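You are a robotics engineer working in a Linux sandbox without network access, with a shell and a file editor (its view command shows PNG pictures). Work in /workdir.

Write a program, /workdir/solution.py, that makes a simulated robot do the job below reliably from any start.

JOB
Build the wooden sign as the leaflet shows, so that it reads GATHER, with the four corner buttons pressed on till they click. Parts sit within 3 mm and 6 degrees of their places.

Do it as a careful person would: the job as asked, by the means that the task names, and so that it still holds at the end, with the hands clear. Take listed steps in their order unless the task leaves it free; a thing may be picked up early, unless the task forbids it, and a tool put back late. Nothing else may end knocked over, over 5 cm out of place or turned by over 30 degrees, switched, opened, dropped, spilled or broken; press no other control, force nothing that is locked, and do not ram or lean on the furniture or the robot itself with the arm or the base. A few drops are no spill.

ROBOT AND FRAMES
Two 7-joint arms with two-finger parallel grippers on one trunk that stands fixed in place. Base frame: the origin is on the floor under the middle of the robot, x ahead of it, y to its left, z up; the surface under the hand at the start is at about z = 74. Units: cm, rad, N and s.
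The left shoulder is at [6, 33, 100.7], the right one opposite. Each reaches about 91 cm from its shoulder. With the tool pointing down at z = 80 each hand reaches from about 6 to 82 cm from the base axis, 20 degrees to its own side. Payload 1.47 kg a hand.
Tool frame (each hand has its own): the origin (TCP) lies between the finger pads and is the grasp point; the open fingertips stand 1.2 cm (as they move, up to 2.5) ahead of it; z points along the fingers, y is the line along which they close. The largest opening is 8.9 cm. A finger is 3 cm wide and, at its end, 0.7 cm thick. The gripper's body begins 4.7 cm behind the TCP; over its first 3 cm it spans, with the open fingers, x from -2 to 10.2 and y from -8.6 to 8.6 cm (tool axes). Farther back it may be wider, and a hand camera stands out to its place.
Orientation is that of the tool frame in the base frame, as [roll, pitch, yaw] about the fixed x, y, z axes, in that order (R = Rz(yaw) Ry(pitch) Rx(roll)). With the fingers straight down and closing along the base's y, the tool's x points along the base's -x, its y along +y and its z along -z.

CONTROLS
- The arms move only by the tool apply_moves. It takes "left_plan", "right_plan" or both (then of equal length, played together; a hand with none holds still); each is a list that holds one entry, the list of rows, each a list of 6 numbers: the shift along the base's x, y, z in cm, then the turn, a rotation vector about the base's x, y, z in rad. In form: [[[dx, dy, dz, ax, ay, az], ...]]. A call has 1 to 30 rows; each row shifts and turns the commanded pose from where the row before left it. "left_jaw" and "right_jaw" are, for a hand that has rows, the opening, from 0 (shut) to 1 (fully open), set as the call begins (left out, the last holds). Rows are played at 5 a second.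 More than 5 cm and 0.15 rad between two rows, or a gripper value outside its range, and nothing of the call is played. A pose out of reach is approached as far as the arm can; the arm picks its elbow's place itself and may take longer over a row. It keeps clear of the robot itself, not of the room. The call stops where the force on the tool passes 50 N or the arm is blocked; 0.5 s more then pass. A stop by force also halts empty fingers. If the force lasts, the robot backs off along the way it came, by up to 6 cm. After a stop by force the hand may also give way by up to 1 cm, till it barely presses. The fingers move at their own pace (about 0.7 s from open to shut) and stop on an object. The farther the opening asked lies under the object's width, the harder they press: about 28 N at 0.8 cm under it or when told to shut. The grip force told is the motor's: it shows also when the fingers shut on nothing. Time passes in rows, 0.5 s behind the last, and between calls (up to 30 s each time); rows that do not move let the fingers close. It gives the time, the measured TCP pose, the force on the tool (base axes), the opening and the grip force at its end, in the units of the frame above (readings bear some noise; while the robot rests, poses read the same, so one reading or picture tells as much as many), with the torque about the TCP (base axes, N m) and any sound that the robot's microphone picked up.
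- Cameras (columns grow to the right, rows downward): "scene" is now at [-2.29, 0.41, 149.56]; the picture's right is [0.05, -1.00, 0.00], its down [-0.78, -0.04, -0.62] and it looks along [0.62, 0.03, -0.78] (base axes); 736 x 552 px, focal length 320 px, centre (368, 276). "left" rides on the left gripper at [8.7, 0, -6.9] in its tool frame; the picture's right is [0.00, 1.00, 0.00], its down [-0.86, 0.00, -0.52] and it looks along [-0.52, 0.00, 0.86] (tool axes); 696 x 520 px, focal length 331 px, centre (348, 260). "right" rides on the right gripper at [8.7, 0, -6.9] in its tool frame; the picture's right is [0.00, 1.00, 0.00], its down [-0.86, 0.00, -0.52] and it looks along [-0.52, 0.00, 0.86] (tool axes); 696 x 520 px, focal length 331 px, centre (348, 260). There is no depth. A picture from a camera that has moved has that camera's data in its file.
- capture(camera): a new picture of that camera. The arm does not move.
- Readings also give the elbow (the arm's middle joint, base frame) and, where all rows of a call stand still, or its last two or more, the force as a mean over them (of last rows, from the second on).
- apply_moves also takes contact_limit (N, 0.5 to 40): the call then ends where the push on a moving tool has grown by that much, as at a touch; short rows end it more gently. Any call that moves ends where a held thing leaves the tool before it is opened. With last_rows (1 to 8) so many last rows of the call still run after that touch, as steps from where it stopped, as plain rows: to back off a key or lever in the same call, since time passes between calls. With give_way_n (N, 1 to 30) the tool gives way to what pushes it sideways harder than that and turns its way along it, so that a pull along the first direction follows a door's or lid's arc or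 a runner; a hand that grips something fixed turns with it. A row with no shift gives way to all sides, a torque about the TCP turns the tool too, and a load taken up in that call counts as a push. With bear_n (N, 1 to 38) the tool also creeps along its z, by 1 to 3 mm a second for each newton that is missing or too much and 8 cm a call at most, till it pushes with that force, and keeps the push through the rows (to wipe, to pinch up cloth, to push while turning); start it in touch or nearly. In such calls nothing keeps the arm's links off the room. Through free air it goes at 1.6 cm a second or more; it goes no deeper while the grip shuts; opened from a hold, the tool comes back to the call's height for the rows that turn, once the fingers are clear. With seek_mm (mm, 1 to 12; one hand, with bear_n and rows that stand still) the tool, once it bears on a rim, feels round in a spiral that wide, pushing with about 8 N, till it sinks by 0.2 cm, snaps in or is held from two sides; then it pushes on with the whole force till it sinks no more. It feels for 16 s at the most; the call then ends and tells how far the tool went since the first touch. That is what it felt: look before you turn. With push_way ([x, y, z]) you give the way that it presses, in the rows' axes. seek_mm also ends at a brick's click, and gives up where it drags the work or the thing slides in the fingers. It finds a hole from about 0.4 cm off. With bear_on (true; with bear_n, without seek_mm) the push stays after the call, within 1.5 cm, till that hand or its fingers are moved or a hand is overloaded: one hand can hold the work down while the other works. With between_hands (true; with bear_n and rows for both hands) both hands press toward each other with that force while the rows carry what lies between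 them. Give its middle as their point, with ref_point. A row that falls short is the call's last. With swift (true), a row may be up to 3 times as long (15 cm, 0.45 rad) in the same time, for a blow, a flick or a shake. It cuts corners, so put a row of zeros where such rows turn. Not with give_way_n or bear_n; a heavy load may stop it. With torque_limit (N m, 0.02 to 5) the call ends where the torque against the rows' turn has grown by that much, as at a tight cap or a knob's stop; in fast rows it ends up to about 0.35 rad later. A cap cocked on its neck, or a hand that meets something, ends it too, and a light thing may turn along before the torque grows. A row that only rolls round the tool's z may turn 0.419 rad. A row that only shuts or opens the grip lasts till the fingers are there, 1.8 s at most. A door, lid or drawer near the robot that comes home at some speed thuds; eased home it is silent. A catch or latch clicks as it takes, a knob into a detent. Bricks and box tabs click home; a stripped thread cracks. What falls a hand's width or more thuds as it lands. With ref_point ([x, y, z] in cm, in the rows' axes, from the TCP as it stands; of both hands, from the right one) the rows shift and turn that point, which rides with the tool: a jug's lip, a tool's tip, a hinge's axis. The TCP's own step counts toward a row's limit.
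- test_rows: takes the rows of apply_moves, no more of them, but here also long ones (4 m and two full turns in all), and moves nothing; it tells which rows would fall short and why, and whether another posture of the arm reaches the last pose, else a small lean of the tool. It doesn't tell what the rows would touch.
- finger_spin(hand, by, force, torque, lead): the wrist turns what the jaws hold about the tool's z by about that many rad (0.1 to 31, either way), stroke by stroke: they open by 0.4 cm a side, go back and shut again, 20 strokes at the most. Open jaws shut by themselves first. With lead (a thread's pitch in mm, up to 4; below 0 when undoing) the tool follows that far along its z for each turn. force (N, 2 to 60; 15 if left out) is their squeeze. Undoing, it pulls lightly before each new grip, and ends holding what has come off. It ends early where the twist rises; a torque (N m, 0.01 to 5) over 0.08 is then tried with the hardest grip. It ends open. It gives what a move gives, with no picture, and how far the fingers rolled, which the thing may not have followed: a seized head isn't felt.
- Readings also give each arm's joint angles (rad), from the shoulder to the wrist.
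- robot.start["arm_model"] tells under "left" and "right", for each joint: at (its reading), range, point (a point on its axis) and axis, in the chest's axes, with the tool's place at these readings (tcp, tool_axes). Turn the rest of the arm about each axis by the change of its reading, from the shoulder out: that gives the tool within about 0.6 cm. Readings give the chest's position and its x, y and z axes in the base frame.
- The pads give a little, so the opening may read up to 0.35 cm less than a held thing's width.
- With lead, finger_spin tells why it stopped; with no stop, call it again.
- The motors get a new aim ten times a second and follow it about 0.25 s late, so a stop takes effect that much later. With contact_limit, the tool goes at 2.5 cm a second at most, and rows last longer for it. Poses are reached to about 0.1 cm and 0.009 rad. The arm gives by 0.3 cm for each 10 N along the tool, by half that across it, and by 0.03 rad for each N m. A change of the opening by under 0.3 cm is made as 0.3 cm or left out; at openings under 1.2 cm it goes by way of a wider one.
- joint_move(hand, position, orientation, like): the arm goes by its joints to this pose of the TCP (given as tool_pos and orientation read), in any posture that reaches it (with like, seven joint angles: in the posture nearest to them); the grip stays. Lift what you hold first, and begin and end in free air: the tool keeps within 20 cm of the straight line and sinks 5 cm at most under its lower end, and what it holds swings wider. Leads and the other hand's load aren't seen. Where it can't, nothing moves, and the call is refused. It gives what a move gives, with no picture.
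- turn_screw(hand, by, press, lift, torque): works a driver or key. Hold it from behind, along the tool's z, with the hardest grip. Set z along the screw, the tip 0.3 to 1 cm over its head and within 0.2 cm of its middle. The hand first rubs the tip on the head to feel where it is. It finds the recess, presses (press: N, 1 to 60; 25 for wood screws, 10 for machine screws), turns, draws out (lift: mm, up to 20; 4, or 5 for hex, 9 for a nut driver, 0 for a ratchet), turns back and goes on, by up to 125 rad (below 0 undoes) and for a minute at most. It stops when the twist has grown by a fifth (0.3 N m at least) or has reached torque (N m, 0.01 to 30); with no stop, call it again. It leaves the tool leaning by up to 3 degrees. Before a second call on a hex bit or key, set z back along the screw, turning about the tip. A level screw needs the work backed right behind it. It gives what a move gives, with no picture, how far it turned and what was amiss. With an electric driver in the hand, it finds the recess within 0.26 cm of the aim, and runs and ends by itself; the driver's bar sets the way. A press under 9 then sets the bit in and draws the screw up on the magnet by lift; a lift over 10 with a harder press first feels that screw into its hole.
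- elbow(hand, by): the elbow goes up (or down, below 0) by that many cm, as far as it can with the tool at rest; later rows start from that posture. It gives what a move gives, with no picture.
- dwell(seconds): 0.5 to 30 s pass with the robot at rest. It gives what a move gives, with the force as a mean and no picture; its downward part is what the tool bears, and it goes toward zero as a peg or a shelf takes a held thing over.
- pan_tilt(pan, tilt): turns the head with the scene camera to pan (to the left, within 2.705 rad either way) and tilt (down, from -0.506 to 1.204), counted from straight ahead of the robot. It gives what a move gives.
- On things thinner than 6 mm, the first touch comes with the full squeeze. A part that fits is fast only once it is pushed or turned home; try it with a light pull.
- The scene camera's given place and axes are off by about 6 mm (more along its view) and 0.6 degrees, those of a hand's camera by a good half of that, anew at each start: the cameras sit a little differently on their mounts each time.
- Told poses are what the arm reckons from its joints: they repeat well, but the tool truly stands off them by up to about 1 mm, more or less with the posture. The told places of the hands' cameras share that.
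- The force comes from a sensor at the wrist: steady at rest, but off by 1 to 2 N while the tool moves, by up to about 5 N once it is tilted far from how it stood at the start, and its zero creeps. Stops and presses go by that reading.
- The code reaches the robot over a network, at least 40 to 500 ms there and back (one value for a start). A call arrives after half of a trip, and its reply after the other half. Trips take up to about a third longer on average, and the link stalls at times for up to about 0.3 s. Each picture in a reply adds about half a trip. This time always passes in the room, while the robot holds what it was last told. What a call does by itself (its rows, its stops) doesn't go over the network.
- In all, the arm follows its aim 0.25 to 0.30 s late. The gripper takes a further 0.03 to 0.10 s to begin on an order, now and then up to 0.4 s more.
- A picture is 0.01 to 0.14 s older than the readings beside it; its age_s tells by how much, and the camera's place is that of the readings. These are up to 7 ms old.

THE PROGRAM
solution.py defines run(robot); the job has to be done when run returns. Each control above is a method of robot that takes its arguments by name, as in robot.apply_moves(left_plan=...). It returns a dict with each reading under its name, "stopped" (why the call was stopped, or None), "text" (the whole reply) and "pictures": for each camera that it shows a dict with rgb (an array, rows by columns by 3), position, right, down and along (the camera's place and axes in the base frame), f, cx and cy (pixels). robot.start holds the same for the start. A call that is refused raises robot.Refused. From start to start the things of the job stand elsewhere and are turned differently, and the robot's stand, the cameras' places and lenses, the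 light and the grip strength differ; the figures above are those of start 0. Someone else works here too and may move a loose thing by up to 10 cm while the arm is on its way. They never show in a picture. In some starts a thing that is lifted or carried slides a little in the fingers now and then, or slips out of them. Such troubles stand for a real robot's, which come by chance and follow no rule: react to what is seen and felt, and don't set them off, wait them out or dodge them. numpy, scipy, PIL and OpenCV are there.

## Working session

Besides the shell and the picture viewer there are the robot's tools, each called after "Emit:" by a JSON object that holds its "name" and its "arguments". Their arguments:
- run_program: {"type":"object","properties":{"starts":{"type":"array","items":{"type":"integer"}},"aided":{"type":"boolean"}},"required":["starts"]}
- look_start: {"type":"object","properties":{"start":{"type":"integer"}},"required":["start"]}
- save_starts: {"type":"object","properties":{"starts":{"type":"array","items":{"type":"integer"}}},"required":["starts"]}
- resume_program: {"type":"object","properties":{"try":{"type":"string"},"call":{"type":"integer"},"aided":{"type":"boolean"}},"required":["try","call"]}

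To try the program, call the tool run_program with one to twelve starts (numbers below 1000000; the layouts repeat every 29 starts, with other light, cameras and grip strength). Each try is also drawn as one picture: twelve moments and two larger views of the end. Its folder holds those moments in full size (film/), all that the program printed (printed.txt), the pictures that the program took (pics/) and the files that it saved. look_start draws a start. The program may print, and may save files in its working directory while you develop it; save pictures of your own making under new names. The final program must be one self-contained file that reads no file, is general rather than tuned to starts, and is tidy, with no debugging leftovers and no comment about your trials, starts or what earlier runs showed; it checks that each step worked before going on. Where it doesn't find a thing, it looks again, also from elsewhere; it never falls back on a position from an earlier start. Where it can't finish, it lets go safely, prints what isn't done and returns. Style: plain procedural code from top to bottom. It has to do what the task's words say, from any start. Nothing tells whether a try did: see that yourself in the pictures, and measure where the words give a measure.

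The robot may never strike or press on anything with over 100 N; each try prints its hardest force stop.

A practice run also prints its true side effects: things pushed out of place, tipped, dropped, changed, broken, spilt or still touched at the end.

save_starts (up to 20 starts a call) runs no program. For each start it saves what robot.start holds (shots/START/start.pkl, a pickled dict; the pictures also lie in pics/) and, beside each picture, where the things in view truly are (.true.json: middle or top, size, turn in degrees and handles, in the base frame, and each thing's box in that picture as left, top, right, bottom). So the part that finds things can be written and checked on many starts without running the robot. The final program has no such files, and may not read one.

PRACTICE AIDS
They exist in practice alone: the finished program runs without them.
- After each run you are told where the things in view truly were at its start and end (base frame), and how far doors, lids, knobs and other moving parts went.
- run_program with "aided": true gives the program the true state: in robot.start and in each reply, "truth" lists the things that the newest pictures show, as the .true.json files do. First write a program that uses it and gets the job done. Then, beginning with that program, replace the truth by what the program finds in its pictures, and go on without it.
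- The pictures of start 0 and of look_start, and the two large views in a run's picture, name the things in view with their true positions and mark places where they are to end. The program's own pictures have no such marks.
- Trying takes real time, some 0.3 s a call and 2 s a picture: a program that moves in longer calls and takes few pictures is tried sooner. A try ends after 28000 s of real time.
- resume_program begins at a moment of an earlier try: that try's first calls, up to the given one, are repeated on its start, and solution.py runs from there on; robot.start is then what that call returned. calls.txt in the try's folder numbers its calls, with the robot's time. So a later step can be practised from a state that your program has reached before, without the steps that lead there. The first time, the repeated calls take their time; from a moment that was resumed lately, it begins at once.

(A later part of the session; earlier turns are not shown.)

```bash
cd /workdir; cat src/7_work.py; cat dev/inject.py; cat dev/mk.sh
```

```text
# ---------------------------------------------------------------- taking, carrying and putting down

def close_on(hand, part, hold, opening):
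    """Looks at the part from afar and from close by, and shuts the fingers on it.
    Gives the tool's pose then, or None if the part or the way down to it was not as expected."""
    travel(hand, within_reach(hand, raised(pose(part) @ hold, 13)), WIDEST)
    if home_in([look(hand)], part, False) < 0.4:
        return None
    over = SHAPES[part['kind']]['boxes'][:, 1, 2].max() + 0.4
    if not travel(hand, raised(pose(part) @ hold, over), opening, 2.5):
        return None
    view = look(hand)
    fit([view], [part], [part], (6, 3, 1.5))
    lay(part, pose(part))
    if agreement([view], part, not is_long(part['kind'])) < 0.4:
        return None
    skew = frame((tool(hand) - pose(view))[:3, 3])
    travel(hand, skew @ raised(pose(part) @ hold, over))
    if not rise(hand, (skew @ pose(part) @ hold - tool(hand))[2, 3], 0.3, contact_limit=TOUCH):
        return None
    set_jaw(hand, 0)
    return inv(skew) @ tool(hand)


def holding(grip):
    return reading(grip['hand'], 'grip_width') > 0.6 and 'left the tool' not in (now['reading']['stopped'] or '')


def pick_up(grip):
    hand, part = grip['hand'], grip['part']
    at = close_on(hand, part, grip['held'] @ grip['hold'], grip['opening'])
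    if at is None:
        return False
    squarely = abs(reading(hand, 'grip_width') - 2 * SHAPES[part['kind']]['half'][1]) < 0.3
    if not (holding(grip) and (squarely or grip['askew'])):
        set_jaw(hand, grip['opening'])
        return False
    x, _, z = (inv(at) @ pose(part) @ grip['held'] @ grip['hold'])[:3, 3]
    rehang(part, node(at, ARM, hand=hand), frame((x, 0, z)) @ inv(grip['hold']), GRIPPED)
    part['state'] = 'held'
    return rise(hand, CARRY) and holding(grip)


def carry(grip, end):
    """Carries the part till the tool is at `end`, turning it only near the robot's middle."""
    hand, start = grip['hand'], tool(grip['hand'])
    far = 56 + 15 * np.arccos(-start[2, 2].clip(-1, 1))
    wide = 25 if is_long(grip['part']['kind']) else 45
    for T, sideways in ((start, 99), (start, wide), (end, wide), (end, 99)):
        stop = T.copy()
        stop[:2, 3] = min(T[0, 3], far), np.clip(T[1, 3], -sideways, sideways)
        if norm(stop - tool(hand)) > 1 or norm(turn_of(stop @ inv(tool(hand)))) > 0.1:
            travel(hand, stop, pace=3.5)
        if not holding(grip):
            return False
    return travel(hand, end, pace=3.5) and holding(grip)


def carry_over(grip, goal):
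    """Brings the part over `goal`, at the height for carrying."""
    return carry(grip, raised(goal, pose(now['table'])[2, 3] + CARRY - goal[2, 3]) @ inv(grip['part']['home']))


def let_go(grip):
    set_jaw(grip['hand'], reading(grip['hand'], 'grip_width') + 0.8)


def put_down(grip, spot):
    """Sets the held part on the table; tells whether it lies there."""
    hand, part = grip['hand'], grip['part']
    if not carry_over(grip, spot):
        return False
    if rise(hand, 0.6 - CARRY, 0.4, contact_limit=TOUCH):
        rise(hand, -0.7, 0.1, contact_limit=TOUCH / 2)
    height = (tool(hand) @ part['home'] - spot)[2, 3]
    if height > 0.8:
        rise(hand, CARRY - height)
        return False
    let_go(grip)
    lay(part, spot)
    rise(hand, 12, 3)
    set_jaw(hand, WIDEST)
    return home_in([look(hand)], part, grip['askew']) > 0.5


# ---------------------------------------------------------------- fitting a part to the sign

def seat_of(grip):
    """Where the part is to sit; the letters go by the white slat's pegs."""
    if grip['part']['kind'] in OUTLINES:
        return pose(parts[1]) @ inv(parts[1]['home']) @ grip['place']
    return pose(parts[0]) @ grip['place']


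def watch(grip):
    """Sets the free hand's camera over its end of a long part's place."""
    hand = OTHER[grip['hand']]
    side = np.array([0, SIDE[hand], 0])
    target = max(apply(seat_of(grip), [(-14, 0, 2), (14, 0, 2)]), key=lambda point: point @ side)
    eye = target + 16 * side + (8, 0, 23)
    along = (target - eye) / norm(target - eye)
    right = np.cross((-1, 0, 0), along)
    C = frame(eye)
    C[:3, :3] = np.c_[right / norm(right), np.cross(along, right / norm(right)), along]
    travel(hand, C @ inv(MOUNT))


def study(grip):
    """Fits the part and the sign to new pictures; tells whether both are borne out."""
    part, backer = grip['part'], parts[0]
    views = [look(grip['hand'])] + ([look(OTHER[grip['hand']])] if is_long(part['kind']) else [])
    things = [other for other in members(backer) if other is not part] + [part]
    fit(views, things, things + views, (6, 4, 2.5, 1.5, 1.5))
    lay(backer, pose(backer))
    return agreement(views, part) > 0.4 and agreement(views, backer) > 0.4


def correction(hand, part, goal):
    """The row, in whole steps of the arm, that brings the held part nearest to `goal`."""
    start, T = Rotation.from_matrix(tool(hand)[:3, :3]), pose(part)
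    wanted = turn_of(goal @ inv(T)) * (1, 1, part['kind'] != 'button')
    steps = wrap((Rotation.from_rotvec(wanted) * start).as_euler('xyz') - start.as_euler('xyz')) / TURN_STEP
    steps = np.rint(steps) * (abs(steps) > 0.6)
    turn = Rotation.from_euler('xyz', start.as_euler('xyz') + steps * TURN_STEP) * start.inv()
    tcp = pose(part['parent'])[:3, 3]
    steps = (goal[:3, 3] - tcp - turn.apply(T[:3, 3] - tcp)) / STEP
    return np.r_[np.rint(steps) * (abs(steps) > 0.55) * STEP, turn.as_rotvec()]


def line_up(grip, height):
    """Brings the part, as last studied, to `height` over its seat, and looks and corrects till it is there."""
    hand, part = grip['hand'], grip['part']
    for _ in range(4):
        row = correction(hand, part, raised(seat_of(grip), height))
        if norm(row) < 1e-6:
            break
        play(hand, small_steps(row))
        if not holding(grip) or not study(grip):
            return False
    return True


def height_of(grip):
    return (pose(grip['part']) - seat_of(grip))[2, 3]


def sink(grip, ledges):
    """Lowers the lined-up part, wiggling it past each ledge; tells whether it went all the way."""
    hand, part = grip['hand'], grip['part']
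    circle = STEP * np.array([(1, 0), (1, 1), (0, 1), (-1, 1), (-1, 0), (-1, -1), (0, -1), (1, -1)])
    floor = 0.3 if part['kind'] == 'button' else grip['drop']
    path, start = [np.zeros(3)], height_of(grip)
    for step in range(1, int((start - floor) / STEP) + 2):
        if any(-0.45 < start - step * STEP - ledge < 0.1 for ledge in ledges):
            path += [np.r_[circle[(len(path) + k) % 8], -step * STEP] for k in range(4)]
        else:
            path.append(np.array([0, 0, -step * STEP]))
    path.append(path[-1] * UP)
    play(hand, [np.r_[step, 0, 0, 0] for step in np.diff(path, axis=0)], contact_limit=12)
    return holding(grip) and study(grip) and misfit(part, raised(seat_of(grip), floor)) < 0.3


def press(grip, along, force):
    """Pushes the fitted part down with the shut fingertips, this far from its middle."""
    hand, kind = grip['hand'], grip['part']['kind']
    hold = grip_pose(kind, along, 0 if grip['hold'][0, 0] > 0 else np.pi, 0)
    hold[2, 3] = SHAPES[kind]['height'] + fingertip(0)
    goal = seat_of(grip) @ hold
    if travel(hand, raised(goal, 5), 0):
        travel(hand, raised(goal, 0.8), pace=0.4, contact_limit=force / 2)
        rise(hand, (goal - tool(hand))[2, 3] - 0.03 * force - 0.2, 0.1, contact_limit=force)
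        travel(hand, raised(goal, 7), pace=1)
    set_jaw(hand, WIDEST)


def note_placed(grip, slack=SEATED):
    rehang(grip['part'], parts[0], grip['place'], slack)
    grip['part']['state'] = 'placed'


def sits_well(grip):
    """Looks whether the part that was let go sits in its place. The dark gap beside a teal slat
    makes it look wider, and so higher, than it is."""
    note_placed(grip, (0.05, 0.05, 0.4, 0.05, 0.05, 0.02))
    seen = study(grip) and misfit(grip['part'], seat_of(grip)) < (0.7 if grip['part']['kind'] == 'teal slat' else 0.35)
    note_placed(grip)
    if not seen:
        grip['part']['state'] = 'lost'
    return seen


def see_home(grip):
    """With the hand over the part that was let go: presses it home if need be; tells whether it sits well."""
    kind = grip['part']['kind']
    if kind == 'button':
        for force in (25, 38):
            if now['clicks'] == grip['clicks']:
                press(grip, 0, force)
        grip['part']['clicked'] = now['clicks'] > grip['clicks']
    if sits_well(grip):
        return True
    for along in (-10, 10, 0) if is_long(kind) else (0,):
        press(grip, along, 8)
    return sits_well(grip)


def put_on(grip, slot):
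    """Takes the held part to its slot and fits it; tells whether it sits there."""
    hand, kind = grip['hand'], slot['kind']
    if not carry_over(grip, seat_of(grip)):
        return False
    if is_long(kind):
        watch(grip)
    over = max(slot['ledges'][0] + 0.4, 1.9 if kind in OUTLINES else 0)
    for _ in range(4):
        if not study(grip) or not line_up(grip, over + 0.8) or not line_up(grip, over):
            return False
        if sink(grip, slot['ledges']):
            break
        if not holding(grip):
            return False
        rise(hand, over + 0.8 - height_of(grip), 0.3)
    else:
        return False
    if kind == 'button':
        rise(hand, -1.1, 0.1, contact_limit=30)
    let_go(grip)
    rise(hand, 7, 1)
    set_jaw(hand, WIDEST)
    return see_home(grip)


# ---------------------------------------------------------------- setting things right

def free_hand(grip):
    """Sets down what the hand still holds; a part that has left it is noted as lost below it."""
    hand, part = grip['hand'], grip['part']
    for _ in range(3):
        if part['state'] == 'held' and holding(grip):
            rise(hand, max(pose(now['table'])[2, 3] + CARRY - (tool(hand) @ part['home'])[2, 3], 0), 0.3)
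            spots = [spot for _, spot in free_spots(part, [hand]) if strain(hand, spot @ inv(part['home'])) < 1]
            if spots:
                put_down(grip, spots[0])
    if part['state'] == 'held':
        if holding(grip):
            rise(hand, -CARRY, 0.3, contact_limit=TOUCH)
            let_go(grip)
        lay(part, tool(hand) @ part['home'])
        part['state'] = 'lost'


def turn_over(grip, held):
    """Passes a part that is held face down to the other hand, which takes it from the opposite side
    and sets it down face up; tells whether that hand got it."""
    hand, taker, part = grip['hand'], OTHER[grip['hand']], grip['part']
    meeting = raised(on_table(52, 0), 17)
    way = 0 if held[0, 0] > 0 else np.pi
    face_down, on_edge = (meeting @ frame(turn=(roll, 0, 0)) @ flat(0, 0, 0, way) for roll in (np.pi, SIDE[hand] * np.pi / 2))
    along = apply(inv(held), (0, 0, fingertip(grip['width'])))[0]
    second = dict(part=part, hand=taker, askew=False, hold=grip_pose(part['kind'], along - np.copysign(4.5, along), way, 0))
    take = on_edge @ second['hold']
    aside = {each: pointing(meeting[:3, 3] + (0, 16 * SIDE[each], 0), 0) for each in HANDS}
    if (carry(grip, face_down @ inv(held)) and glide(hand, on_edge @ inv(held))
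            and travel(taker, aside[taker], grip['width'] + 1.5) and glide(taker, take @ flat(0, 0, -7))
            and glide(taker, take, contact_limit=TOUCH)):
        set_jaw(taker, 0)
    taken = abs(reading(taker, 'grip_width') - grip['width']) < 0.3
    keeper, leaver = (taker, hand) if taken else (hand, taker)
    set_jaw(leaver, grip['width'] + 1.5)
    if norm(row_to(leaver, meeting)[:3]) < 25:
        glide(leaver, tool(leaver) @ flat(0, 0, -7))
        glide(leaver, aside[leaver])
    rest(leaver)
    glide(keeper, pointing(meeting[:3, 3], 0))
    if taken:
        rehang(part, node(tool(taker), ARM, hand=taker), inv(second['hold']), GRIPPED)
        part['state'] = 'held'
        free_hand(second)
    return taken


def set_right(part):
    """Takes up a part that is astray and sets it down again, turned toward face up."""
    grip = plan_righting(part)
    part['failures'] += 1
    if grip is None:
        nudge(part)
        return
    hand, before = grip['hand'], frame(2.5 * grip['up']) @ grip['at']
    if (travel(hand, raised(before, 8), grip['opening']) and travel(hand, before, pace=1.5, contact_limit=TOUCH)
            and travel(hand, grip['at'], pace=0.3, contact_limit=TOUCH)):
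        set_jaw(hand, 0)
        held = inv(tool(hand)) @ pose(part)
        lifted = holding(grip) and rise(hand, 8, 0.8)
        if not (lifted and needs_both_hands(part) and turn_over(grip, held)):
            if holding(grip):
                carry(grip, raised(grip['goal'], 8))
            if holding(grip):
                rise(hand, (grip['goal'] - tool(hand))[2, 3], 0.4, contact_limit=TOUCH)
            rehang(part, None, tool(hand) @ held, ANYHOW)
            set_jaw(hand, grip['opening'])
            travel(hand, tool(hand) @ flat(0, 0, -4), pace=0.7, contact_limit=TOUCH)
    for each in HANDS:
        rest(each)
    part['state'] = 'lost'
    if not examine(part, pose(part)[:2, 3]):
        take_stock(tour(OVERVIEW), part)


def nudge(part):
    """Slides a part that no grip can take a little way, with the shut fingertips on its top."""
    plan = plan_nudge(part)
    if plan is not None:
        hand, at, shift = plan
        if travel(hand, raised(at, 8), 0) and travel(hand, raised(at, 0.6), pace=1, contact_limit=TOUCH):
            rise(hand, -0.8, 0.1, contact_limit=TOUCH)
            travel(hand, frame(shift) @ tool(hand), pace=0.3, contact_limit=2 * TOUCH)
            rehang(part, None, frame((*(tool(hand) - at)[:2, 3], 0)) @ pose(part), ANYHOW)
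        rest(hand)
    part['state'] = 'lost'
    take_stock(tour(OVERVIEW), part)


def on_its_pins(grip):
    """Whether a part that was examined lies straight over its seat."""
    part, seat = grip['part'], seat_of(grip)
    seats = [raised(seat, height_of(grip)) @ flat(0, 0, 0, way) for way in ways_round(part['kind'])]
    return part['state'] == 'astray' and pose(part)[2, 2] > 0.95 and min(misfit(part, T) for T in seats) < 0.3


def tidy_up(grip):
    """After a mishap: frees the hand, looks the table over again, and sees home a part that fell on its pins."""
    hand, part = grip['hand'], grip['part']
    part['failures'] += 1
    free_hand(grip)
    for each in HANDS:
        rest(each)
    take_stock(tour(OVERVIEW), part)
    if 'place' in grip and on_its_pins(grip):
        if is_long(part['kind']):
            watch(grip)
        travel(hand, raised(seat_of(grip) @ grip['hold'], 7), WIDEST)
        if not see_home(grip):
            take_stock(tour(OVERVIEW), part)
        if on_its_pins(grip) and height_of(grip) < 0.2:
            note_placed(grip)


def park(part, hands):
    """Moves a loose part to a free place where one of these hands can take it, or else makes room round it."""
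    grip = plan_parking(part, hands)
    if grip is None:
        nudge(part)
    elif pick_up(grip) and put_down(grip, grip['spot']):
        rest(grip['hand'])
    else:
        tidy_up(grip)


# ---------------------------------------------------------------- bringing the backer within reach

def draw_backer(site):
    """Slides the backer to the site, pinching a corner post and the peg beside it."""
    backer, options = parts[0], []
    for x, y, heading in lattice((-15, 15), (-3.3, 3.3), (0, np.pi)):
        hold = pointing((x, y, 1.05 + fingertip(7.2)), heading)
        room = gap(apply(pose(backer) @ hold, hand_points(7.9)), backer)
        for hand in HANDS:
            effort = strain(hand, pose(backer) @ hold) + strain(hand, on_table(*site) @ hold)
            options.append((effort + 5 * max(0, 0.4 - room) + 0.1 * y, hand, hold))
    cost, hand, hold = min(options, key=lambda option: option[0])
    at = close_on(hand, backer, hold, 8.1) if cost < np.inf else None
    if at is not None:
        if abs(reading(hand, 'grip_width') - 7.1) < 0.4:
            goal = on_table(*site) @ inv(pose(backer)) @ tool(hand)
            travel(hand, raised(goal, (tool(hand) - goal)[2, 3]), pace=0.5, contact_limit=15)
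            lay(backer, tool(hand) @ inv(at) @ pose(backer))
        set_jaw(hand, 8.1)
    rest(hand)


def make_room():
    """Takes one step toward a backer that lies at its site with nothing in the way; tells whether one was needed."""
    start = spot_of(pose(parts[0]))
    arrived = len(members(parts[0])) > 1 or norm((start - now['site']) * (1, 1, 15)) < 1.5
    site = start if arrived else now['site']
    now['keep clear'] = np.uint8((distance_to(swept(start, site)) < 0.5) | (distance_to(swept(site, site)) < 1.2))
    blocking = in_the_way(site, 0.8 if arrived else 1.8)
    if blocking:
        part = min(blocking, key=lambda part: (plan_parking(part, HANDS) is None, -SHAPES[part['kind']]['half'][0]))
        park(part, HANDS if is_long(part['kind']) else [nearer_hand(pose(part))])
    elif not arrived:
        draw_backer(site)
        take_stock(tour(OVERVIEW))
    return bool(blocking) or not arrived


# ---------------------------------------------------------------- the job

def attempt(slot, loose):
    """Tries to put one of these parts in the slot, or else to bring one to where that can be done."""
    grip = plan_fitting(slot)
    if grip is None:
        park(min(loose, key=lambda part: part['failures']), [nearer_hand(pose(parts[0]) @ slot['place'])])
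        return
    grip['clicks'] = now['clicks']
    if not (pick_up(grip) and put_on(grip, slot)):
        tidy_up(grip)
    if grip['part']['state'] == 'placed':
        slot['part'] = grip['part']
        rest(grip['hand'])
        if is_long(slot['kind']):
            rest(OTHER[grip['hand']])


def fill(slot):
    """Works till a part sits in this slot, first setting right whatever hinders that; tells whether one does."""
    searches = 0
    for _ in range(40):
        loose = [part for part in in_state('loose') if part['kind'] == slot['kind']]
        if in_state('astray'):
            set_right(min(in_state('astray'), key=lambda part: part['failures']))
        elif not loose or parts[0]['state'] != 'loose':
            searches += 1
            if searches > 2:
                return False
            take_stock(tour(OVERVIEW + ALL_ROUND))
        elif not make_room():
            attempt(slot, loose)
        if 'part' in slot:
            return True
    return False


def inspect_sign():
    """Looks the sign over from both sides; a part that is not seen in its place no longer counts as placed."""
    x, y, _ = spot_of(pose(parts[0]))
    views = []
    for hand in HANDS:
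        views += [look_from(hand, x + ahead, y * SIDE[hand] + 9, 24, 0, tilt) for ahead, tilt in ((-4, 0.54), (8, 0.1))]
        rest(hand)
    things = members(parts[0])
    fit(views, things, things + views, (6, 4, 2.5, 1.5, 1.5))
    missing = [part for part in things[1:] if agreement(views, part, is_small(part['kind'])) < 0.4]
    for part in missing:
        part['state'] = 'lost'


def run(robot):
    now.clear()
    now.update(robot=robot, reading=robot.start, wall=55, clicks=0)
    now['table'] = node(flat(0, 0, 74), (1e-4, 1e-4, 1, 0.001, 0.001, 1e-6))
    slots = make_slots()
    parts[:] = [node(np.eye(4), LYING, kind=kind, state='lost', failures=0)
                for kind in ['backer'] + [slot['kind'] for slot in slots]]
    for hand in HANDS:
        rest(hand)
    survey()
    now['site'] = choose_site(slots) if parts[0]['state'] == 'loose' else None
    if now['site'] is None:
        print('Found no backer, or no place for it that both hands reach.')
    elif all(fill(slot) for slot in slots):
        inspect_sign()
    for hand in HANDS:
        rest(hand)
    undone = [slot['kind'] for slot in slots if 'part' not in slot or slot['part']['state'] != 'placed']
    undone += ['the click of a button' for part in in_state('placed') if part.get('clicked') is False]
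    print('Not done: ' + ', '.join(undone) if undone else 'The sign is built and reads GATHER.')
# exercises the righting of rails and slats
hook('glide', lambda r, h, g, **k: say('  glide', h, r, row_to(h, g), reading(h, 'joint angles'), reading(h, 'wrist_force'), reading(h, 'elbow'), now['reading']['stopped']))
hook('turn_over', lambda r, g, h: brief('TURN OVER', g['part']['kind'], g['hand'], r))
def settle(part):
    for _ in range(4):
        brief('STATE', part['kind'], part['state'], pose(part)[:3, 2])
        if part['state'] != 'astray': return
        set_right(part)
def fake(part):
    m = SHAPES[part['kind']]['middle']
    rehang(part, None, pose(part) @ m @ frame(turn=(np.pi, 0, 0)) @ inv(m), ANYHOW); part['state'] = 'astray'
    set_right(part)
def to_side(part):
    grip = plan_parking(part, HANDS)
    if not pick_up(grip): return tidy_up(grip)
    hand, taker = grip['hand'], OTHER[grip['hand']]
    M = pointing((52, 0, 91), 0)
    carry(grip, M)
    glide(hand, frame((52, 0, 91), (-SIDE[hand] * np.pi / 2, 0, 0)) @ pointing((0, 0, 0), 0))
    mid = (tool(hand) @ part['home'] @ SHAPES[part['kind']]['middle'])[:3, 3]
    mid[0] = 52 + (5.5 if mid[0] >= 52 else -5.5)
    take = pointing(mid + (0, 0, 2.2), 0)
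    travel(taker, raised(take, 10), 3.2); ok = glide(taker, take, contact_limit=TOUCH); set_jaw(taker, 0)
    set_jaw(hand, 3.5); glide(hand, tool(hand) @ flat(0, 0, -8)); glide(hand, pointing((52, 20 * SIDE[hand], 91), 0)); rest(hand)
    g = dict(grip, hand=taker)
    spot = [s for _, s in free_spots(part, [taker]) if strain(taker, s @ pointing((0, 0, 3), 0)) < .1 and s[0, 3] > 50][0]
    carry(g, spot @ pointing((0, 0, 10), 0)); rise(taker, -7, .4, contact_limit=5); set_jaw(taker, 3); rest(taker)
    lay(part, spot); part['state'] = 'lost'; examine(part, spot[:2, 3])
def fill(slot):
    now['keep clear'] = 0 * now['off limits']
    pick = lambda kind: min((p for p in parts if p['kind'] == kind), key=lambda p: pose(p)[0, 3] * (1 if 'short' in kind else -1))
    for kind in ['short rail', ['long rail', 'white slat'][np.random.RandomState().randint(2)]]:
        part = pick(kind); fake(part); settle(part)
    for kind in ['short rail', 'long rail']:
        part = pick(kind)
        if part['state'] == 'loose': to_side(part); settle(part)
    print('\n'.join(x[:110] for x in DBG.get('brief', [])[10:]))
    return False
cd /workdir; cat src/[1-7]_*.py > solution.py; [ "$1" = final ] || cat dev/debug.py >> solution.py; python -m py_compile solution.py && wc -l solution.py
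```

```bash
cd /workdir; cat src/3_see.py src/4_find.py
```

```text
# ---------------------------------------------------------------- pictures and edge fits

def make_view(hand, picture, opening):
    """A picture, as a node for the tool's pose with the images that the searches need."""
    told = np.eye(4)
    told[:3] = np.c_[picture['right'], picture['down'], picture['along'], picture['position']]
    told = frame(told[:3, 3], turn_of(told))
    image = cv2.GaussianBlur(picture['rgb'].astype(np.float32), (0, 0), 0.7)
    gx, gy = cv2.Scharr(image, -1, 1, 0) / 32, cv2.Scharr(image, -1, 0, 1) / 32
    level = cv2.GaussianBlur(image.mean(2), (0, 0), 2) + 30
    slopes = np.dstack([(gx * gx).sum(2), (gx * gy).sum(2), (gy * gy).sum(2), level])
    xx, xy, yy, _ = cv2.split(cv2.GaussianBlur(slopes, (0, 0), 1.2))
    grain = np.dstack([xx - yy, 2 * xy]) / (xx + yy + (0.04 * level) ** 2)[..., None]
    red, green, blue = cv2.split(np.log(image + 4))
    tint = np.dstack([red - green, blue - green, np.maximum(np.maximum(red, green), blue)])
    return node(told @ inv(MOUNT), ARM, hand=hand, focal=picture['f'], opening=opening,
                centre=np.array([picture['cx'], picture['cy']], float),
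                slopes=np.float16(slopes), grain=np.float16(grain), tint=np.float16(tint))


def camera(view):
    return pose(view) @ pose(now['mounts'][view['hand']])


def project(view, points):
    seen = apply(inv(camera(view)), points)
    return seen[..., :2] / np.maximum(seen[..., 2:], 1e-3) * view['focal'] + view['centre']


def sample(image, pixels):
    """The image's values at these places, zero outside it."""
    places = pixels.reshape(-1, 2).clip(-9, 9999) - 0.5
    low = places.min(0, initial=9999).clip(0, np.subtract(image.shape[1::-1], 1)).astype(int)
    high = np.maximum(places.max(0, initial=0).astype(int), low) + 2
    window = image[low[1]:high[1], low[0]:high[0]].astype(np.float32, copy=False)
    padded = np.pad(np.float32(places - low), ((0, 1024 - len(places) % 1024), (0, 0))).reshape(-1, 1024, 2)
    values = cv2.remap(window, padded, None, cv2.INTER_LINEAR)
    return values.reshape(padded.size // 2, -1)[:len(places)].reshape(pixels.shape[:-1] + image.shape[2:])


def hand_boxes(opening):
    """Fingers, knuckles and body of a gripper in its tool frame."""
    tip, half = fingertip(opening), opening / 2
    boxes = [box(3.8, 6.5, -14, -4.7)]
    for s in (-1, 1):
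        boxes += [box(1.55, 0.4, tip - 1.2, tip, 0, s * (half + 0.4)),
                  box(1.6, 0.7, tip - 4.5, tip - 1, 0, s * (half + 0.7)),
                  box(1.9, 1.4, -4.7, tip - 3.6, 0, s * (half + 1.4)),
                  box(1.2, 2.8, -4.7, tip - 5.2, 0, s * (half + 2.8))]
    return np.array(boxes)


def fingertip(opening):
    """How far the fingertips stand ahead of the TCP."""
    return np.sqrt(5.5 ** 2 - (opening / 2 - 0.87) ** 2) - 3


def hidden(eye, points, solids):
    """Which points lie behind one of the solids, each a pose with its boxes."""
    behind = np.zeros(len(points), bool)
    for T, boxes in solids:
        local = apply(inv(T), points)
        ray = apply(inv(T), eye) - local + 1e-9
        for low, high in boxes:
            one, two = (low + 0.03 - local) / ray, (high - 0.03 - local) / ray
            enter, leave = np.minimum(one, two).max(1), np.maximum(one, two).min(1)
            behind |= (leave > np.maximum(enter, 0.004)) & (enter < 1)
    return behind


def solids_but(part, view):
    """What may hide this part: the parts that stand near it or high, and the grippers."""
    solids = [(pose(view), hand_boxes(view['opening']))]
    for other in parts:
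        if other is part or other['state'] == 'lost':
            continue
        if other['state'] == 'held' and other['parent'] is not view:
            solids.append((pose(other['parent']), hand_boxes(other['parent']['opening'])))
        if other['state'] != 'loose' or part['state'] != 'loose' or other['kind'] == 'backer':
            solids.append((pose(other), SHAPES[other['kind']]['boxes'][:5]))
    if part['state'] == 'held' and part['parent'] is not view:
        solids.append((pose(part['parent']), hand_boxes(part['parent']['opening'])))
    return solids


def showing(view, part):
    """The edge samples that this view should show of the part, with their pixels and normals."""
    form, T, eye = SHAPES[part['kind']], pose(part), camera(view)[:3, 3]
    edges = form['edges']
    ray = apply(inv(T), eye) - edges[:, :3]
    ray /= norm(ray, axis=1)[:, None]
    one, two = (edges[:, 6:9] * ray).sum(1) > 0, (edges[:, 9:12] * ray).sum(1) > 0
    edges = edges[((one ^ two) | one & two & (edges[:, 12] > 0)) & (abs((edges[:, 3:6] * ray).sum(1)) < 0.97)]
    pixels = project(view, apply(T, edges[:, :3]))
    edges = edges[(abs(pixels - view['centre']) < view['centre'] - 6).all(1)]
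    if len(edges):
        edges = edges[~hidden(eye, apply(T, edges[:, :3]), solids_but(part, view) + [(T, form['boxes'])])]
    points = apply(T, edges[:, :3])
    pixels = project(view, points)
    along = project(view, points + 0.01 * edges[:, 3:6] @ T[:3, :3].T) - pixels
    return points, pixels, np.c_[-along[:, 1], along[:, 0]] / norm(along, axis=1)[:, None]


def measure(view, part, reach):
    """For each edge sample: its point, how many pixels off the picture's edge lies, how clear
    that edge is, and how the sample's pixel goes along the normal as its point moves."""
    points, pixels, normals = showing(view, part)
    steps = np.arange(-reach - 1, reach + 1.01, 0.5)
    xx, xy, yy, level = np.moveaxis(sample(view['slopes'], pixels[:, None] + steps[:, None] * normals[:, None]), 2, 0)
    a, b = normals[:, :1], normals[:, 1:]
    across = np.maximum(xx * a * a + 2 * xy * a * b + yy * b * b, 0)
    slope = np.sqrt(across)
    clear = np.clip((slope / (level + 1e-6) - 0.015) / 0.05, 0, 1) * (across > 0.7 * (xx + yy))
    peak = np.zeros(slope.shape)
    peak[:, 2:-2] = (slope[:, 2:-2] >= slope[:, 1:-3]) & (slope[:, 2:-2] > slope[:, 3:-1])
    merit = peak * clear * slope / (slope + 0.05 * level + 1e-6) * np.exp(-0.5 * (steps / reach) ** 2)
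    each, best = np.arange(len(points)), merit.argmax(1).clip(2, len(steps) - 3)
    before, top, after = slope[each, best - 2], slope[each, best], slope[each, best + 2]
    off = steps[best] + np.clip((after - before) / np.maximum(4 * top - 2 * before - 2 * after, 1e-6), -0.5, 0.5)
    C = camera(view)
    seen = apply(inv(C), points)
    rate = np.c_[normals, -(normals * seen[:, :2]).sum(1) / seen[:, 2]] * view['focal'] / seen[:, 2:]
    return points, off, (peak * clear)[each, best], rate @ C[:3, :3].T


def leverage(T, points, rates):
    """How the samples' pixels go as they are twisted in frame T."""
    local = rates @ T[:3, :3]
    return np.c_[local, np.cross(apply(inv(T), points), local)]


def fit(views, things, free, reaches=(4, 2.5, 1.5, 1.5)):
    """Shifts the free nodes till the things' edges lie on those in the views."""
    column = {id(n): 6 * i for i, n in enumerate(free)}
    stiffness = np.concatenate([n['slack'] for n in free]) ** -2.0
    for reach in reaches:
        batches = []
        for view in views:
            for part in things:
                points, off, weight, rates = measure(view, part, reach)
                links, link = [(view, -1, pose(view)), (now['mounts'][view['hand']], -1, camera(view))], part
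                while link is not None:
                    links.append((link, 1, pose(link)))
                    link = link['parent']
                levers = {}
                for link, sign, T in links:
                    if id(link) in column:
                        levers[column[id(link)]] = levers.get(column[id(link)], 0) + sign * leverage(T, points, rates)
                if levers and len(points):
                    index = np.concatenate([np.arange(c, c + 6) for c in levers])
                    batches.append((index, np.hstack(list(levers.values())), off, weight))
        shifts = np.concatenate([n['shift'] for n in free])
        step = np.zeros(len(shifts))
        for _ in range(5):
            normal, pull = np.diag(stiffness), -stiffness * shifts
            for index, J, off, weight in batches:
                weighted = J.T * (weight / (1 + ((off - J @ step[index]) / (0.35 * reach)) ** 2))
                normal[np.ix_(index, index)] += weighted @ J
                pull[index] += weighted @ off
            step = np.linalg.solve(normal, pull)
        for n, change in zip(free, step.reshape(-1, 6)):
            n['shift'] = n['shift'] + change


def members(part):
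    """The part with all that is fitted on it."""
    return [part] + [other for other in parts if other['state'] == 'placed' and other['parent'] is part]


def agreement(views, part, lengthwise=True):
    """The share of the part's edges that the views bear out, for the worse of its x and y, or its y alone."""
    found, total = np.zeros(2), np.full(2, 2.0)
    for view in views:
        for member in members(part):
            blur = 2 if member['kind'] == 'button' else 1
            points, off, weight, rates = measure(view, member, 1 + blur)
            share = (rates @ pose(part)[:3, :2] / norm(rates, axis=1)[:, None]) ** 2
            found += ((weight > 0.1) & (abs(off) < blur)) @ share
            total += share.sum(0)
    return (found / total)[0 if lengthwise else 1:].min()


def best_pose(views, part, bases, shifts):
    """Of the poses `base @ twist(shift)`, the one whose edges run most like the views' grain."""
    moves = np.array([twist(shift) for shift in shifts])
    scores = np.zeros((len(bases), len(moves)))
    for score, T in zip(scores, bases):
        rehang(part, None, T, LYING)
        count = 20
        for view in views:
            points, _, normals = map(np.vstack, zip(*[showing(view, member) for member in members(part)]))
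            thin = 1 + len(points) // 400
            local, (a, b) = apply(inv(T), points[::thin]), normals[::thin].T
            moved = apply(T, local @ moves[:, :3, :3].transpose(0, 2, 1) + moves[:, None, :3, 3])
            score += (sample(view['grain'], project(view, moved)) * np.c_[a * a - b * b, 2 * a * b]).sum((1, 2))
            count += len(local)
        score /= count
    base, move = np.unravel_index(scores.argmax(), scores.shape)
    return bases[base] @ moves[move]


def lattice(*axes):
    return np.stack(np.meshgrid(*axes, indexing='ij'), -1).reshape(-1, len(axes))


# ---------------------------------------------------------------- finding things on the table

CELL = 0.4
CORNER = np.array([24.0, -88.0])
CELLS = CORNER + CELL * lattice(np.arange(210), np.arange(440)).reshape(210, 440, 2)
TINT_WEIGHTS = np.array([1, 1, 0.35])


def on_table(x, y, angle=0):
    return pose(now['table']) @ flat(x, y, 0, angle)


def spot_of(T):
    """x, y and angle on the table."""
    local = inv(pose(now['table'])) @ T
    return np.array([local[0, 3], local[1, 3], angle_of(local)])


def lay(part, T):
    """Notes the part as lying flat on the table, and the backer with its lower edge toward the robot."""
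    x, y, angle = spot_of(T)
    rehang(part, now['table'], flat(x, y, 0, angle % np.pi - np.pi if part['kind'] == 'backer' else angle), LYING)
    part['state'] = 'loose'


def from_above(view, height):
    """The view's tints over the table's cells at this height, and which cells it shows."""
    points = apply(pose(now['table']), np.dstack([CELLS, np.full(CELLS.shape[:2], height)]))
    pixels = project(view, points)
    shown = (abs(pixels - view['centre']) < view['centre'] - 3).all(2)
    gripper = hand_boxes(view['opening']) + np.array([[-0.35], [0.35]])
    shown[shown] = ~hidden(camera(view)[:3, 3], points[shown], [(pose(view), gripper)])
    return sample(view['tint'], pixels), shown


def mosaic(views, height, likeness):
    """The mean over the views of `likeness` of each cell's tint."""
    total, count = np.zeros(CELLS.shape[:2], np.float32), 1e-3
    for view in views:
        tints, shown = from_above(view, height)
        total += shown * likeness((tints - now['table tint'][view['hand']]) * TINT_WEIGHTS)
        count = count + shown
    return (total / count).astype(np.float32)


def like_part(tints, kind):
    wanted = TINTS[kind] * TINT_WEIGHTS
    size = norm(tints, axis=-1) + 1e-6
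    apart = np.arccos(np.clip(tints @ wanted / size / norm(wanted), -1, 1))
    return np.exp(-(apart / 0.5) ** 2 - (np.log(size / norm(wanted)) / 0.8) ** 2)


def like_table(tints):
    return norm(tints * (1, 0.8, 0.25), axis=2) < 0.11


def paint(grid, outline, corner=CORNER):
    cv2.fillConvexPoly(grid, cv2.convexHull(np.int32((outline[:, 1::-1] - corner[::-1]) / CELL * 16)), 1, shift=4)


def footprint(kind, spot):
    outline = SHAPES[kind]['outline']
    return apply(flat(*spot[:2], 0, spot[2]), np.c_[outline, 0 * outline[:, 0]])[:, :2]


def at_cells(grid, places):
    index = np.rint((places[..., :2] - CORNER) / CELL).astype(int).clip(0, np.array(grid.shape) - 1)
    return grid[index[..., 0], index[..., 1]]


def distance_to(cells):
    return cv2.distanceTransform(np.uint8(cells == 0), cv2.DIST_L2, 5) * CELL


def covered(things, but=None):
    """The cells under these parts."""
    grid = np.zeros(CELLS.shape[:2], np.uint8)
    for part in things:
        if part is not but:
            paint(grid, footprint(part['kind'], spot_of(pose(part))))
    return grid


def map_table(views):
    """Learns the table's tint, its extent, and where on it something other than a part stands."""
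    middle = (abs(CELLS - (65, 0)) < (20, 42)).all(2)
    now['table tint'] = {}
    for hand in HANDS:
        seen = [from_above(view, 0) for view in views if view['hand'] == hand]
        now['table tint'][hand] = np.median(np.vstack([tints[shown & middle] for tints, shown in seen]), 0)
    bare = cv2.morphologyEx(np.uint8(mosaic(views, 0, like_table) > 0.5), cv2.MORPH_OPEN, np.ones((3, 3)))
    _, labels, stats, _ = cv2.connectedComponentsWithStats(bare)
    bare = np.isin(labels, 1 + np.flatnonzero(stats[1:, cv2.CC_STAT_AREA] > 1000))
    now['top'] = np.zeros(bare.shape, np.uint8)
    paint(now['top'], CELLS[bare])
    now['bare'], now['wall'] = bare, CELLS[bare][:, 1].max()
    now['off limits'] = now['keep clear'] = np.uint8(now['top'] == 0)


def colour_matches(views, part):
    """Poses at which the colours fit the part, the best first."""
    kind, height = part['kind'], SHAPES[part['kind']]['height'] - 0.2
    if len(members(part)) > 1:
        kind, height = 'white slat', 1.8
    evidence = mosaic(views, height, lambda tints: like_part(tints, kind))
    evidence *= (distance_to(covered(in_state('loose'), part)) > 0.5) & (distance_to(now['top']) < 2)
    radius = int(norm(SHAPES[kind]['half']) / CELL) + 5
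    angles = np.arange(0, np.pi, 0.5 / norm(SHAPES[kind]['half']))
    scores = []
    for angle in angles:
        inside = np.zeros((2 * radius + 1, 2 * radius + 1), np.uint8)
        paint(inside, footprint(kind, (0, 0, angle)), np.full(2, -radius * CELL))
        around = abs(distance_to(inside) - 0.9) < 0.45
        scores.append(cv2.filter2D(evidence, -1, inside / inside.sum() - 0.8 * around / around.sum()))
    score, turn, matches = np.max(scores, 0), np.argmax(scores, 0), []
    while score.max() > 0.12 and len(matches) < 6:
        cell = np.unravel_index(score.argmax(), score.shape)
        matches.append(on_table(*CELLS[cell], angles[turn[cell]]))
        score[norm(CELLS - CELLS[cell], axis=2) < 1.8] = 0
    return matches


def nearest_views(views, part, count=3):
    """The views that show the part best."""
    def worth(view):
        return len(showing(view, part)[0]) / norm(camera(view)[:3, 3] - pose(part)[:3, 3])
    return sorted(views, key=worth, reverse=True)[:count]


def home_in(views, part, any_way_round):
    """Fits a part that lies within a centimetre of where it is noted; tells how well it agrees."""
    kind, T = part['kind'], pose(part)
    size, near = norm(SHAPES[kind]['half']), np.arange(-0.8, 0.81, 0.16)
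    turns = np.arange(-3, 4) * 0.17 / size if kind != 'button' else [0]
    ways = [0]
    if any_way_round and kind in OUTLINES:
        ways = np.linspace(0, 2 * np.pi, 16, endpoint=False)
    elif any_way_round and kind in ('white slat', 'teal slat'):
        ways = [0, np.pi]
    lay(part, best_pose(views, part, [T @ flat(0, 0, 0, way) for way in ways], lattice(near, near, [0], [0], [0], turns)))
    fit(views, members(part), [part], (3, 2, 1.5))
    if len(ways) > 1:
        tried = []
        for T in (pose(part), pose(part) @ flat(0, 0, 0, np.pi)):
            lay(part, T)
            fit(views, [part], [part], (2, 1.5))
            tried.append((closeness(views, part), pose(part)))
        lay(part, max(tried, key=lambda entry: entry[0])[1])
    lay(part, pose(part))
    return agreement(views, part)


def closeness(views, part):
    """How many more of the edge samples lie snugly on the views' edges than not."""
    measured = [measure(view, part, 2) for view in views]
    return sum((np.minimum(3 * weight, 1) * np.exp(-(off / 0.7) ** 2) - 0.45).sum() for _, off, weight, _ in measured)


def search(views, part):
    """Looks for the part lying flat anywhere on the table in these views."""
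    last = pose(part)
    for T in colour_matches(views, part):
        lay(part, T)
        if home_in(nearest_views(views, part), part, True) > 0.45:
            return True
    lay(part, last)
    part['state'] = 'lost'
    return False


def by_size():
    return sorted(parts, key=lambda part: -SHAPES[part['kind']]['half'].prod())


def calibrate(views):
    """Finds how the cameras sit on the hands and how high the table is, from the large parts."""
    large = []
    for part in by_size():
        if not is_small(part['kind']):
            for T in colour_matches(views, part)[:1]:
                lay(part, T)
                large.append(part)
    rig = [now['table'], *now['mounts'].values()]
    fit(views, large, large + rig, (12, 9, 6, 4))
    for part in large:
        home_in(nearest_views(views, part), part, True)
    fit(views, large, large + rig + views, (4, 3, 2, 1.5))
    for part in large:
        if agreement(nearest_views(views, part), part) < 0.45:
            part['state'] = 'lost'


# ---------------------------------------------------------------- finding a part that has fallen

QUARTER_TURNS = [frame(turn=turn) for turn in Rotation.create_group('O').as_rotvec()]
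UNKNOWN = 0.75    # the worth of a pixel at which the part may be hidden, against 1 where its colour shows


def alike(part):
    """The known parts that have about this one's colour."""
    return [other for other in in_state('loose', 'placed', 'astray')
            if other is not part and like_part(TINTS[other['kind']] * TINT_WEIGHTS, part['kind']) > 0.1]


def stray_places(views, part):
    """The places at which the part's colour shows at any height without a known part to explain it."""
    evidence = np.max([mosaic(views, height, lambda tints: like_part(tints, part['kind'])) for height in (1, 2.6, 4.2)], 0)
    evidence *= (distance_to(covered(alike(part))) > 0.9) & (now['off limits'] == 0)
    evidence = cv2.GaussianBlur(evidence ** 2, (0, 0), 0.5 * SHAPES[part['kind']]['half'][0] / CELL)
    places = []
    for _ in range(3):
        places.append(CELLS[np.unravel_index(evidence.argmax(), evidence.shape)])
        evidence[norm(CELLS - places[-1], axis=2) < 7] = 0
    return places


def worth_map(view, part):
    """For each pixel, how much better than an unknown one it suits the part."""
    solids = [(pose(other), corners) for other in alike(part) for corners in SHAPES[other['kind']]['boxes']]
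    unknown = np.zeros(view['tint'].shape[:2], np.uint8)
    for T, corners in solids + [(pose(view), corners) for corners in hand_boxes(view['opening'])[1:]]:
        pixels = project(view, apply(T, lattice(*corners.T))).clip(-9999, 9999)
        cv2.fillConvexPoly(unknown, cv2.convexHull(np.int32(pixels)), 1)
    unknown = cv2.dilate(unknown, np.ones((7, 7)))
    tints, wanted = np.float32(view['tint']) - now['table tint'][view['hand']], TINTS[part['kind']]
    shaded = (norm(tints[..., :2] - wanted[:2], axis=2) < 0.6 * norm(wanted[:2])) & (tints[..., 2] < wanted[2])
    coloured = np.uint8((shaded | (like_part(tints * TINT_WEIGHTS, part['kind']) > 0.15)) & (unknown == 0))
    coloured = cv2.morphologyEx(coloured, cv2.MORPH_OPEN, np.ones((5, 5)))
    apart = cv2.distanceTransform(1 - coloured, cv2.DIST_L2, 5)
    return np.float32(np.maximum(1 - np.sqrt(np.clip((apart - 1) / 50, 0, 1)), UNKNOWN * unknown) - UNKNOWN)


def colour_poses(views, part, place):
    """The poses near this place that keep the part best within its colour, found by a random climb."""
    form, count = SHAPES[part['kind']], 1000
    body = form['edges'][form['edges'][:, 2] < form['height'] + 0.01, :3]
    cloud = apply(inv(form['middle']), np.random.permutation(body)[:100])
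    maps = [worth_map(view, part) for view in views]

    def worth(turns, middles):
        points = cloud @ turns.as_matrix().transpose(0, 2, 1) + middles[:, None]
        sunk = np.maximum(pose(now['table'])[2, 3] - points[..., 2].min(1), 0)
        return np.mean([sample(image, project(view, points)).mean(1) for view, image in zip(views, maps)], 0) - 0.2 * sunk

    spread = (np.pi, np.pi / 2 if is_small(part['kind']) else 0.1, np.pi)
    turns = Rotation.from_euler('xyz', np.random.uniform(-1, 1, (count, 3)) * spread)
    middles = on_table(*place)[:3, 3] + np.random.uniform((-6, -6, 1), (6, 6, 4), (count, 3))
    worths = worth(turns, middles)
    arms = norm(np.tile(form['size'], (3, 1)) * (1 - np.eye(3)), axis=1)
    for step in np.geomspace(1.2, 0.04, 120):
        new_turns = turns * Rotation.from_rotvec(np.random.randn(len(worths), 3) * step / arms)
        new_middles = middles + np.random.randn(len(worths), 3) * step
        better = worth(new_turns, new_middles) > worths
        turns = Rotation.from_quat(np.where(better[:, None], new_turns.as_quat(), turns.as_quat()))
        middles = np.where(better[:, None], new_middles, middles)
        worths = worth(turns, middles)
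        best = np.argsort(-worths)[:int(len(worths) * 0.975)]
        turns, middles, worths = turns[best], middles[best], worths[best]
    return [frame(middle, turn) for middle, turn in zip(middles[worths > 0.03], turns.as_rotvec()[worths > 0.03])]


def best_way_up(views, part, middles):
    """Fits the part from each of these poses of its middle, in each way up and round that fills
    about the same room; leaves it at the best."""
    form, tried = SHAPES[part['kind']], []
    ways = [Q for Q in QUARTER_TURNS if abs(abs(Q[:3, :3]) @ form['size'] - form['size']).max() < 0.25]
    if 'rail' in part['kind']:
        ways = [frame(turn=(roll, 0, 0)) for roll in np.arange(12) * np.pi / 6]
    for T in middles[:72 // len(ways)]:
        for Q in ways:
            rehang(part, None, T @ Q @ inv(form['middle']), ANYHOW)
            fit(views, [part], [part], (6, 4, 2.5, 1.5))
            tried.append((closeness(views, part), pose(part)))
    rehang(part, None, max(tried, key=lambda entry: entry[0])[1], ANYHOW)


def fit_anyhow(views, part, place):
    """Finds the part near this place in whatever way it lies; it is astray unless it lies flat and face up."""
    middle = SHAPES[part['kind']]['middle']
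    starts = [pose(part) @ middle] if search(views, part) else []
    starts += colour_poses(views, part, place)
    if not starts:
        return False
    part['state'] = 'astray'
    best_way_up(views, part, starts)
    slides = (0,) if is_small(part['kind']) else (0, -0.6, 0.6, -1.2, 1.2)
    best_way_up(views, part, [pose(part) @ middle @ flat(slide, 0) for slide in slides])
    if agreement(views, part) < 0.5 or at_cells(now['off limits'], pose(part)[:3, 3]):
        part['state'] = 'lost'
    elif misfit(part, on_table(*spot_of(pose(part)))) < 0.35 and pose(part)[2, 2] > 0.9:
        lay(part, pose(part))
    return part['state'] != 'lost'
```

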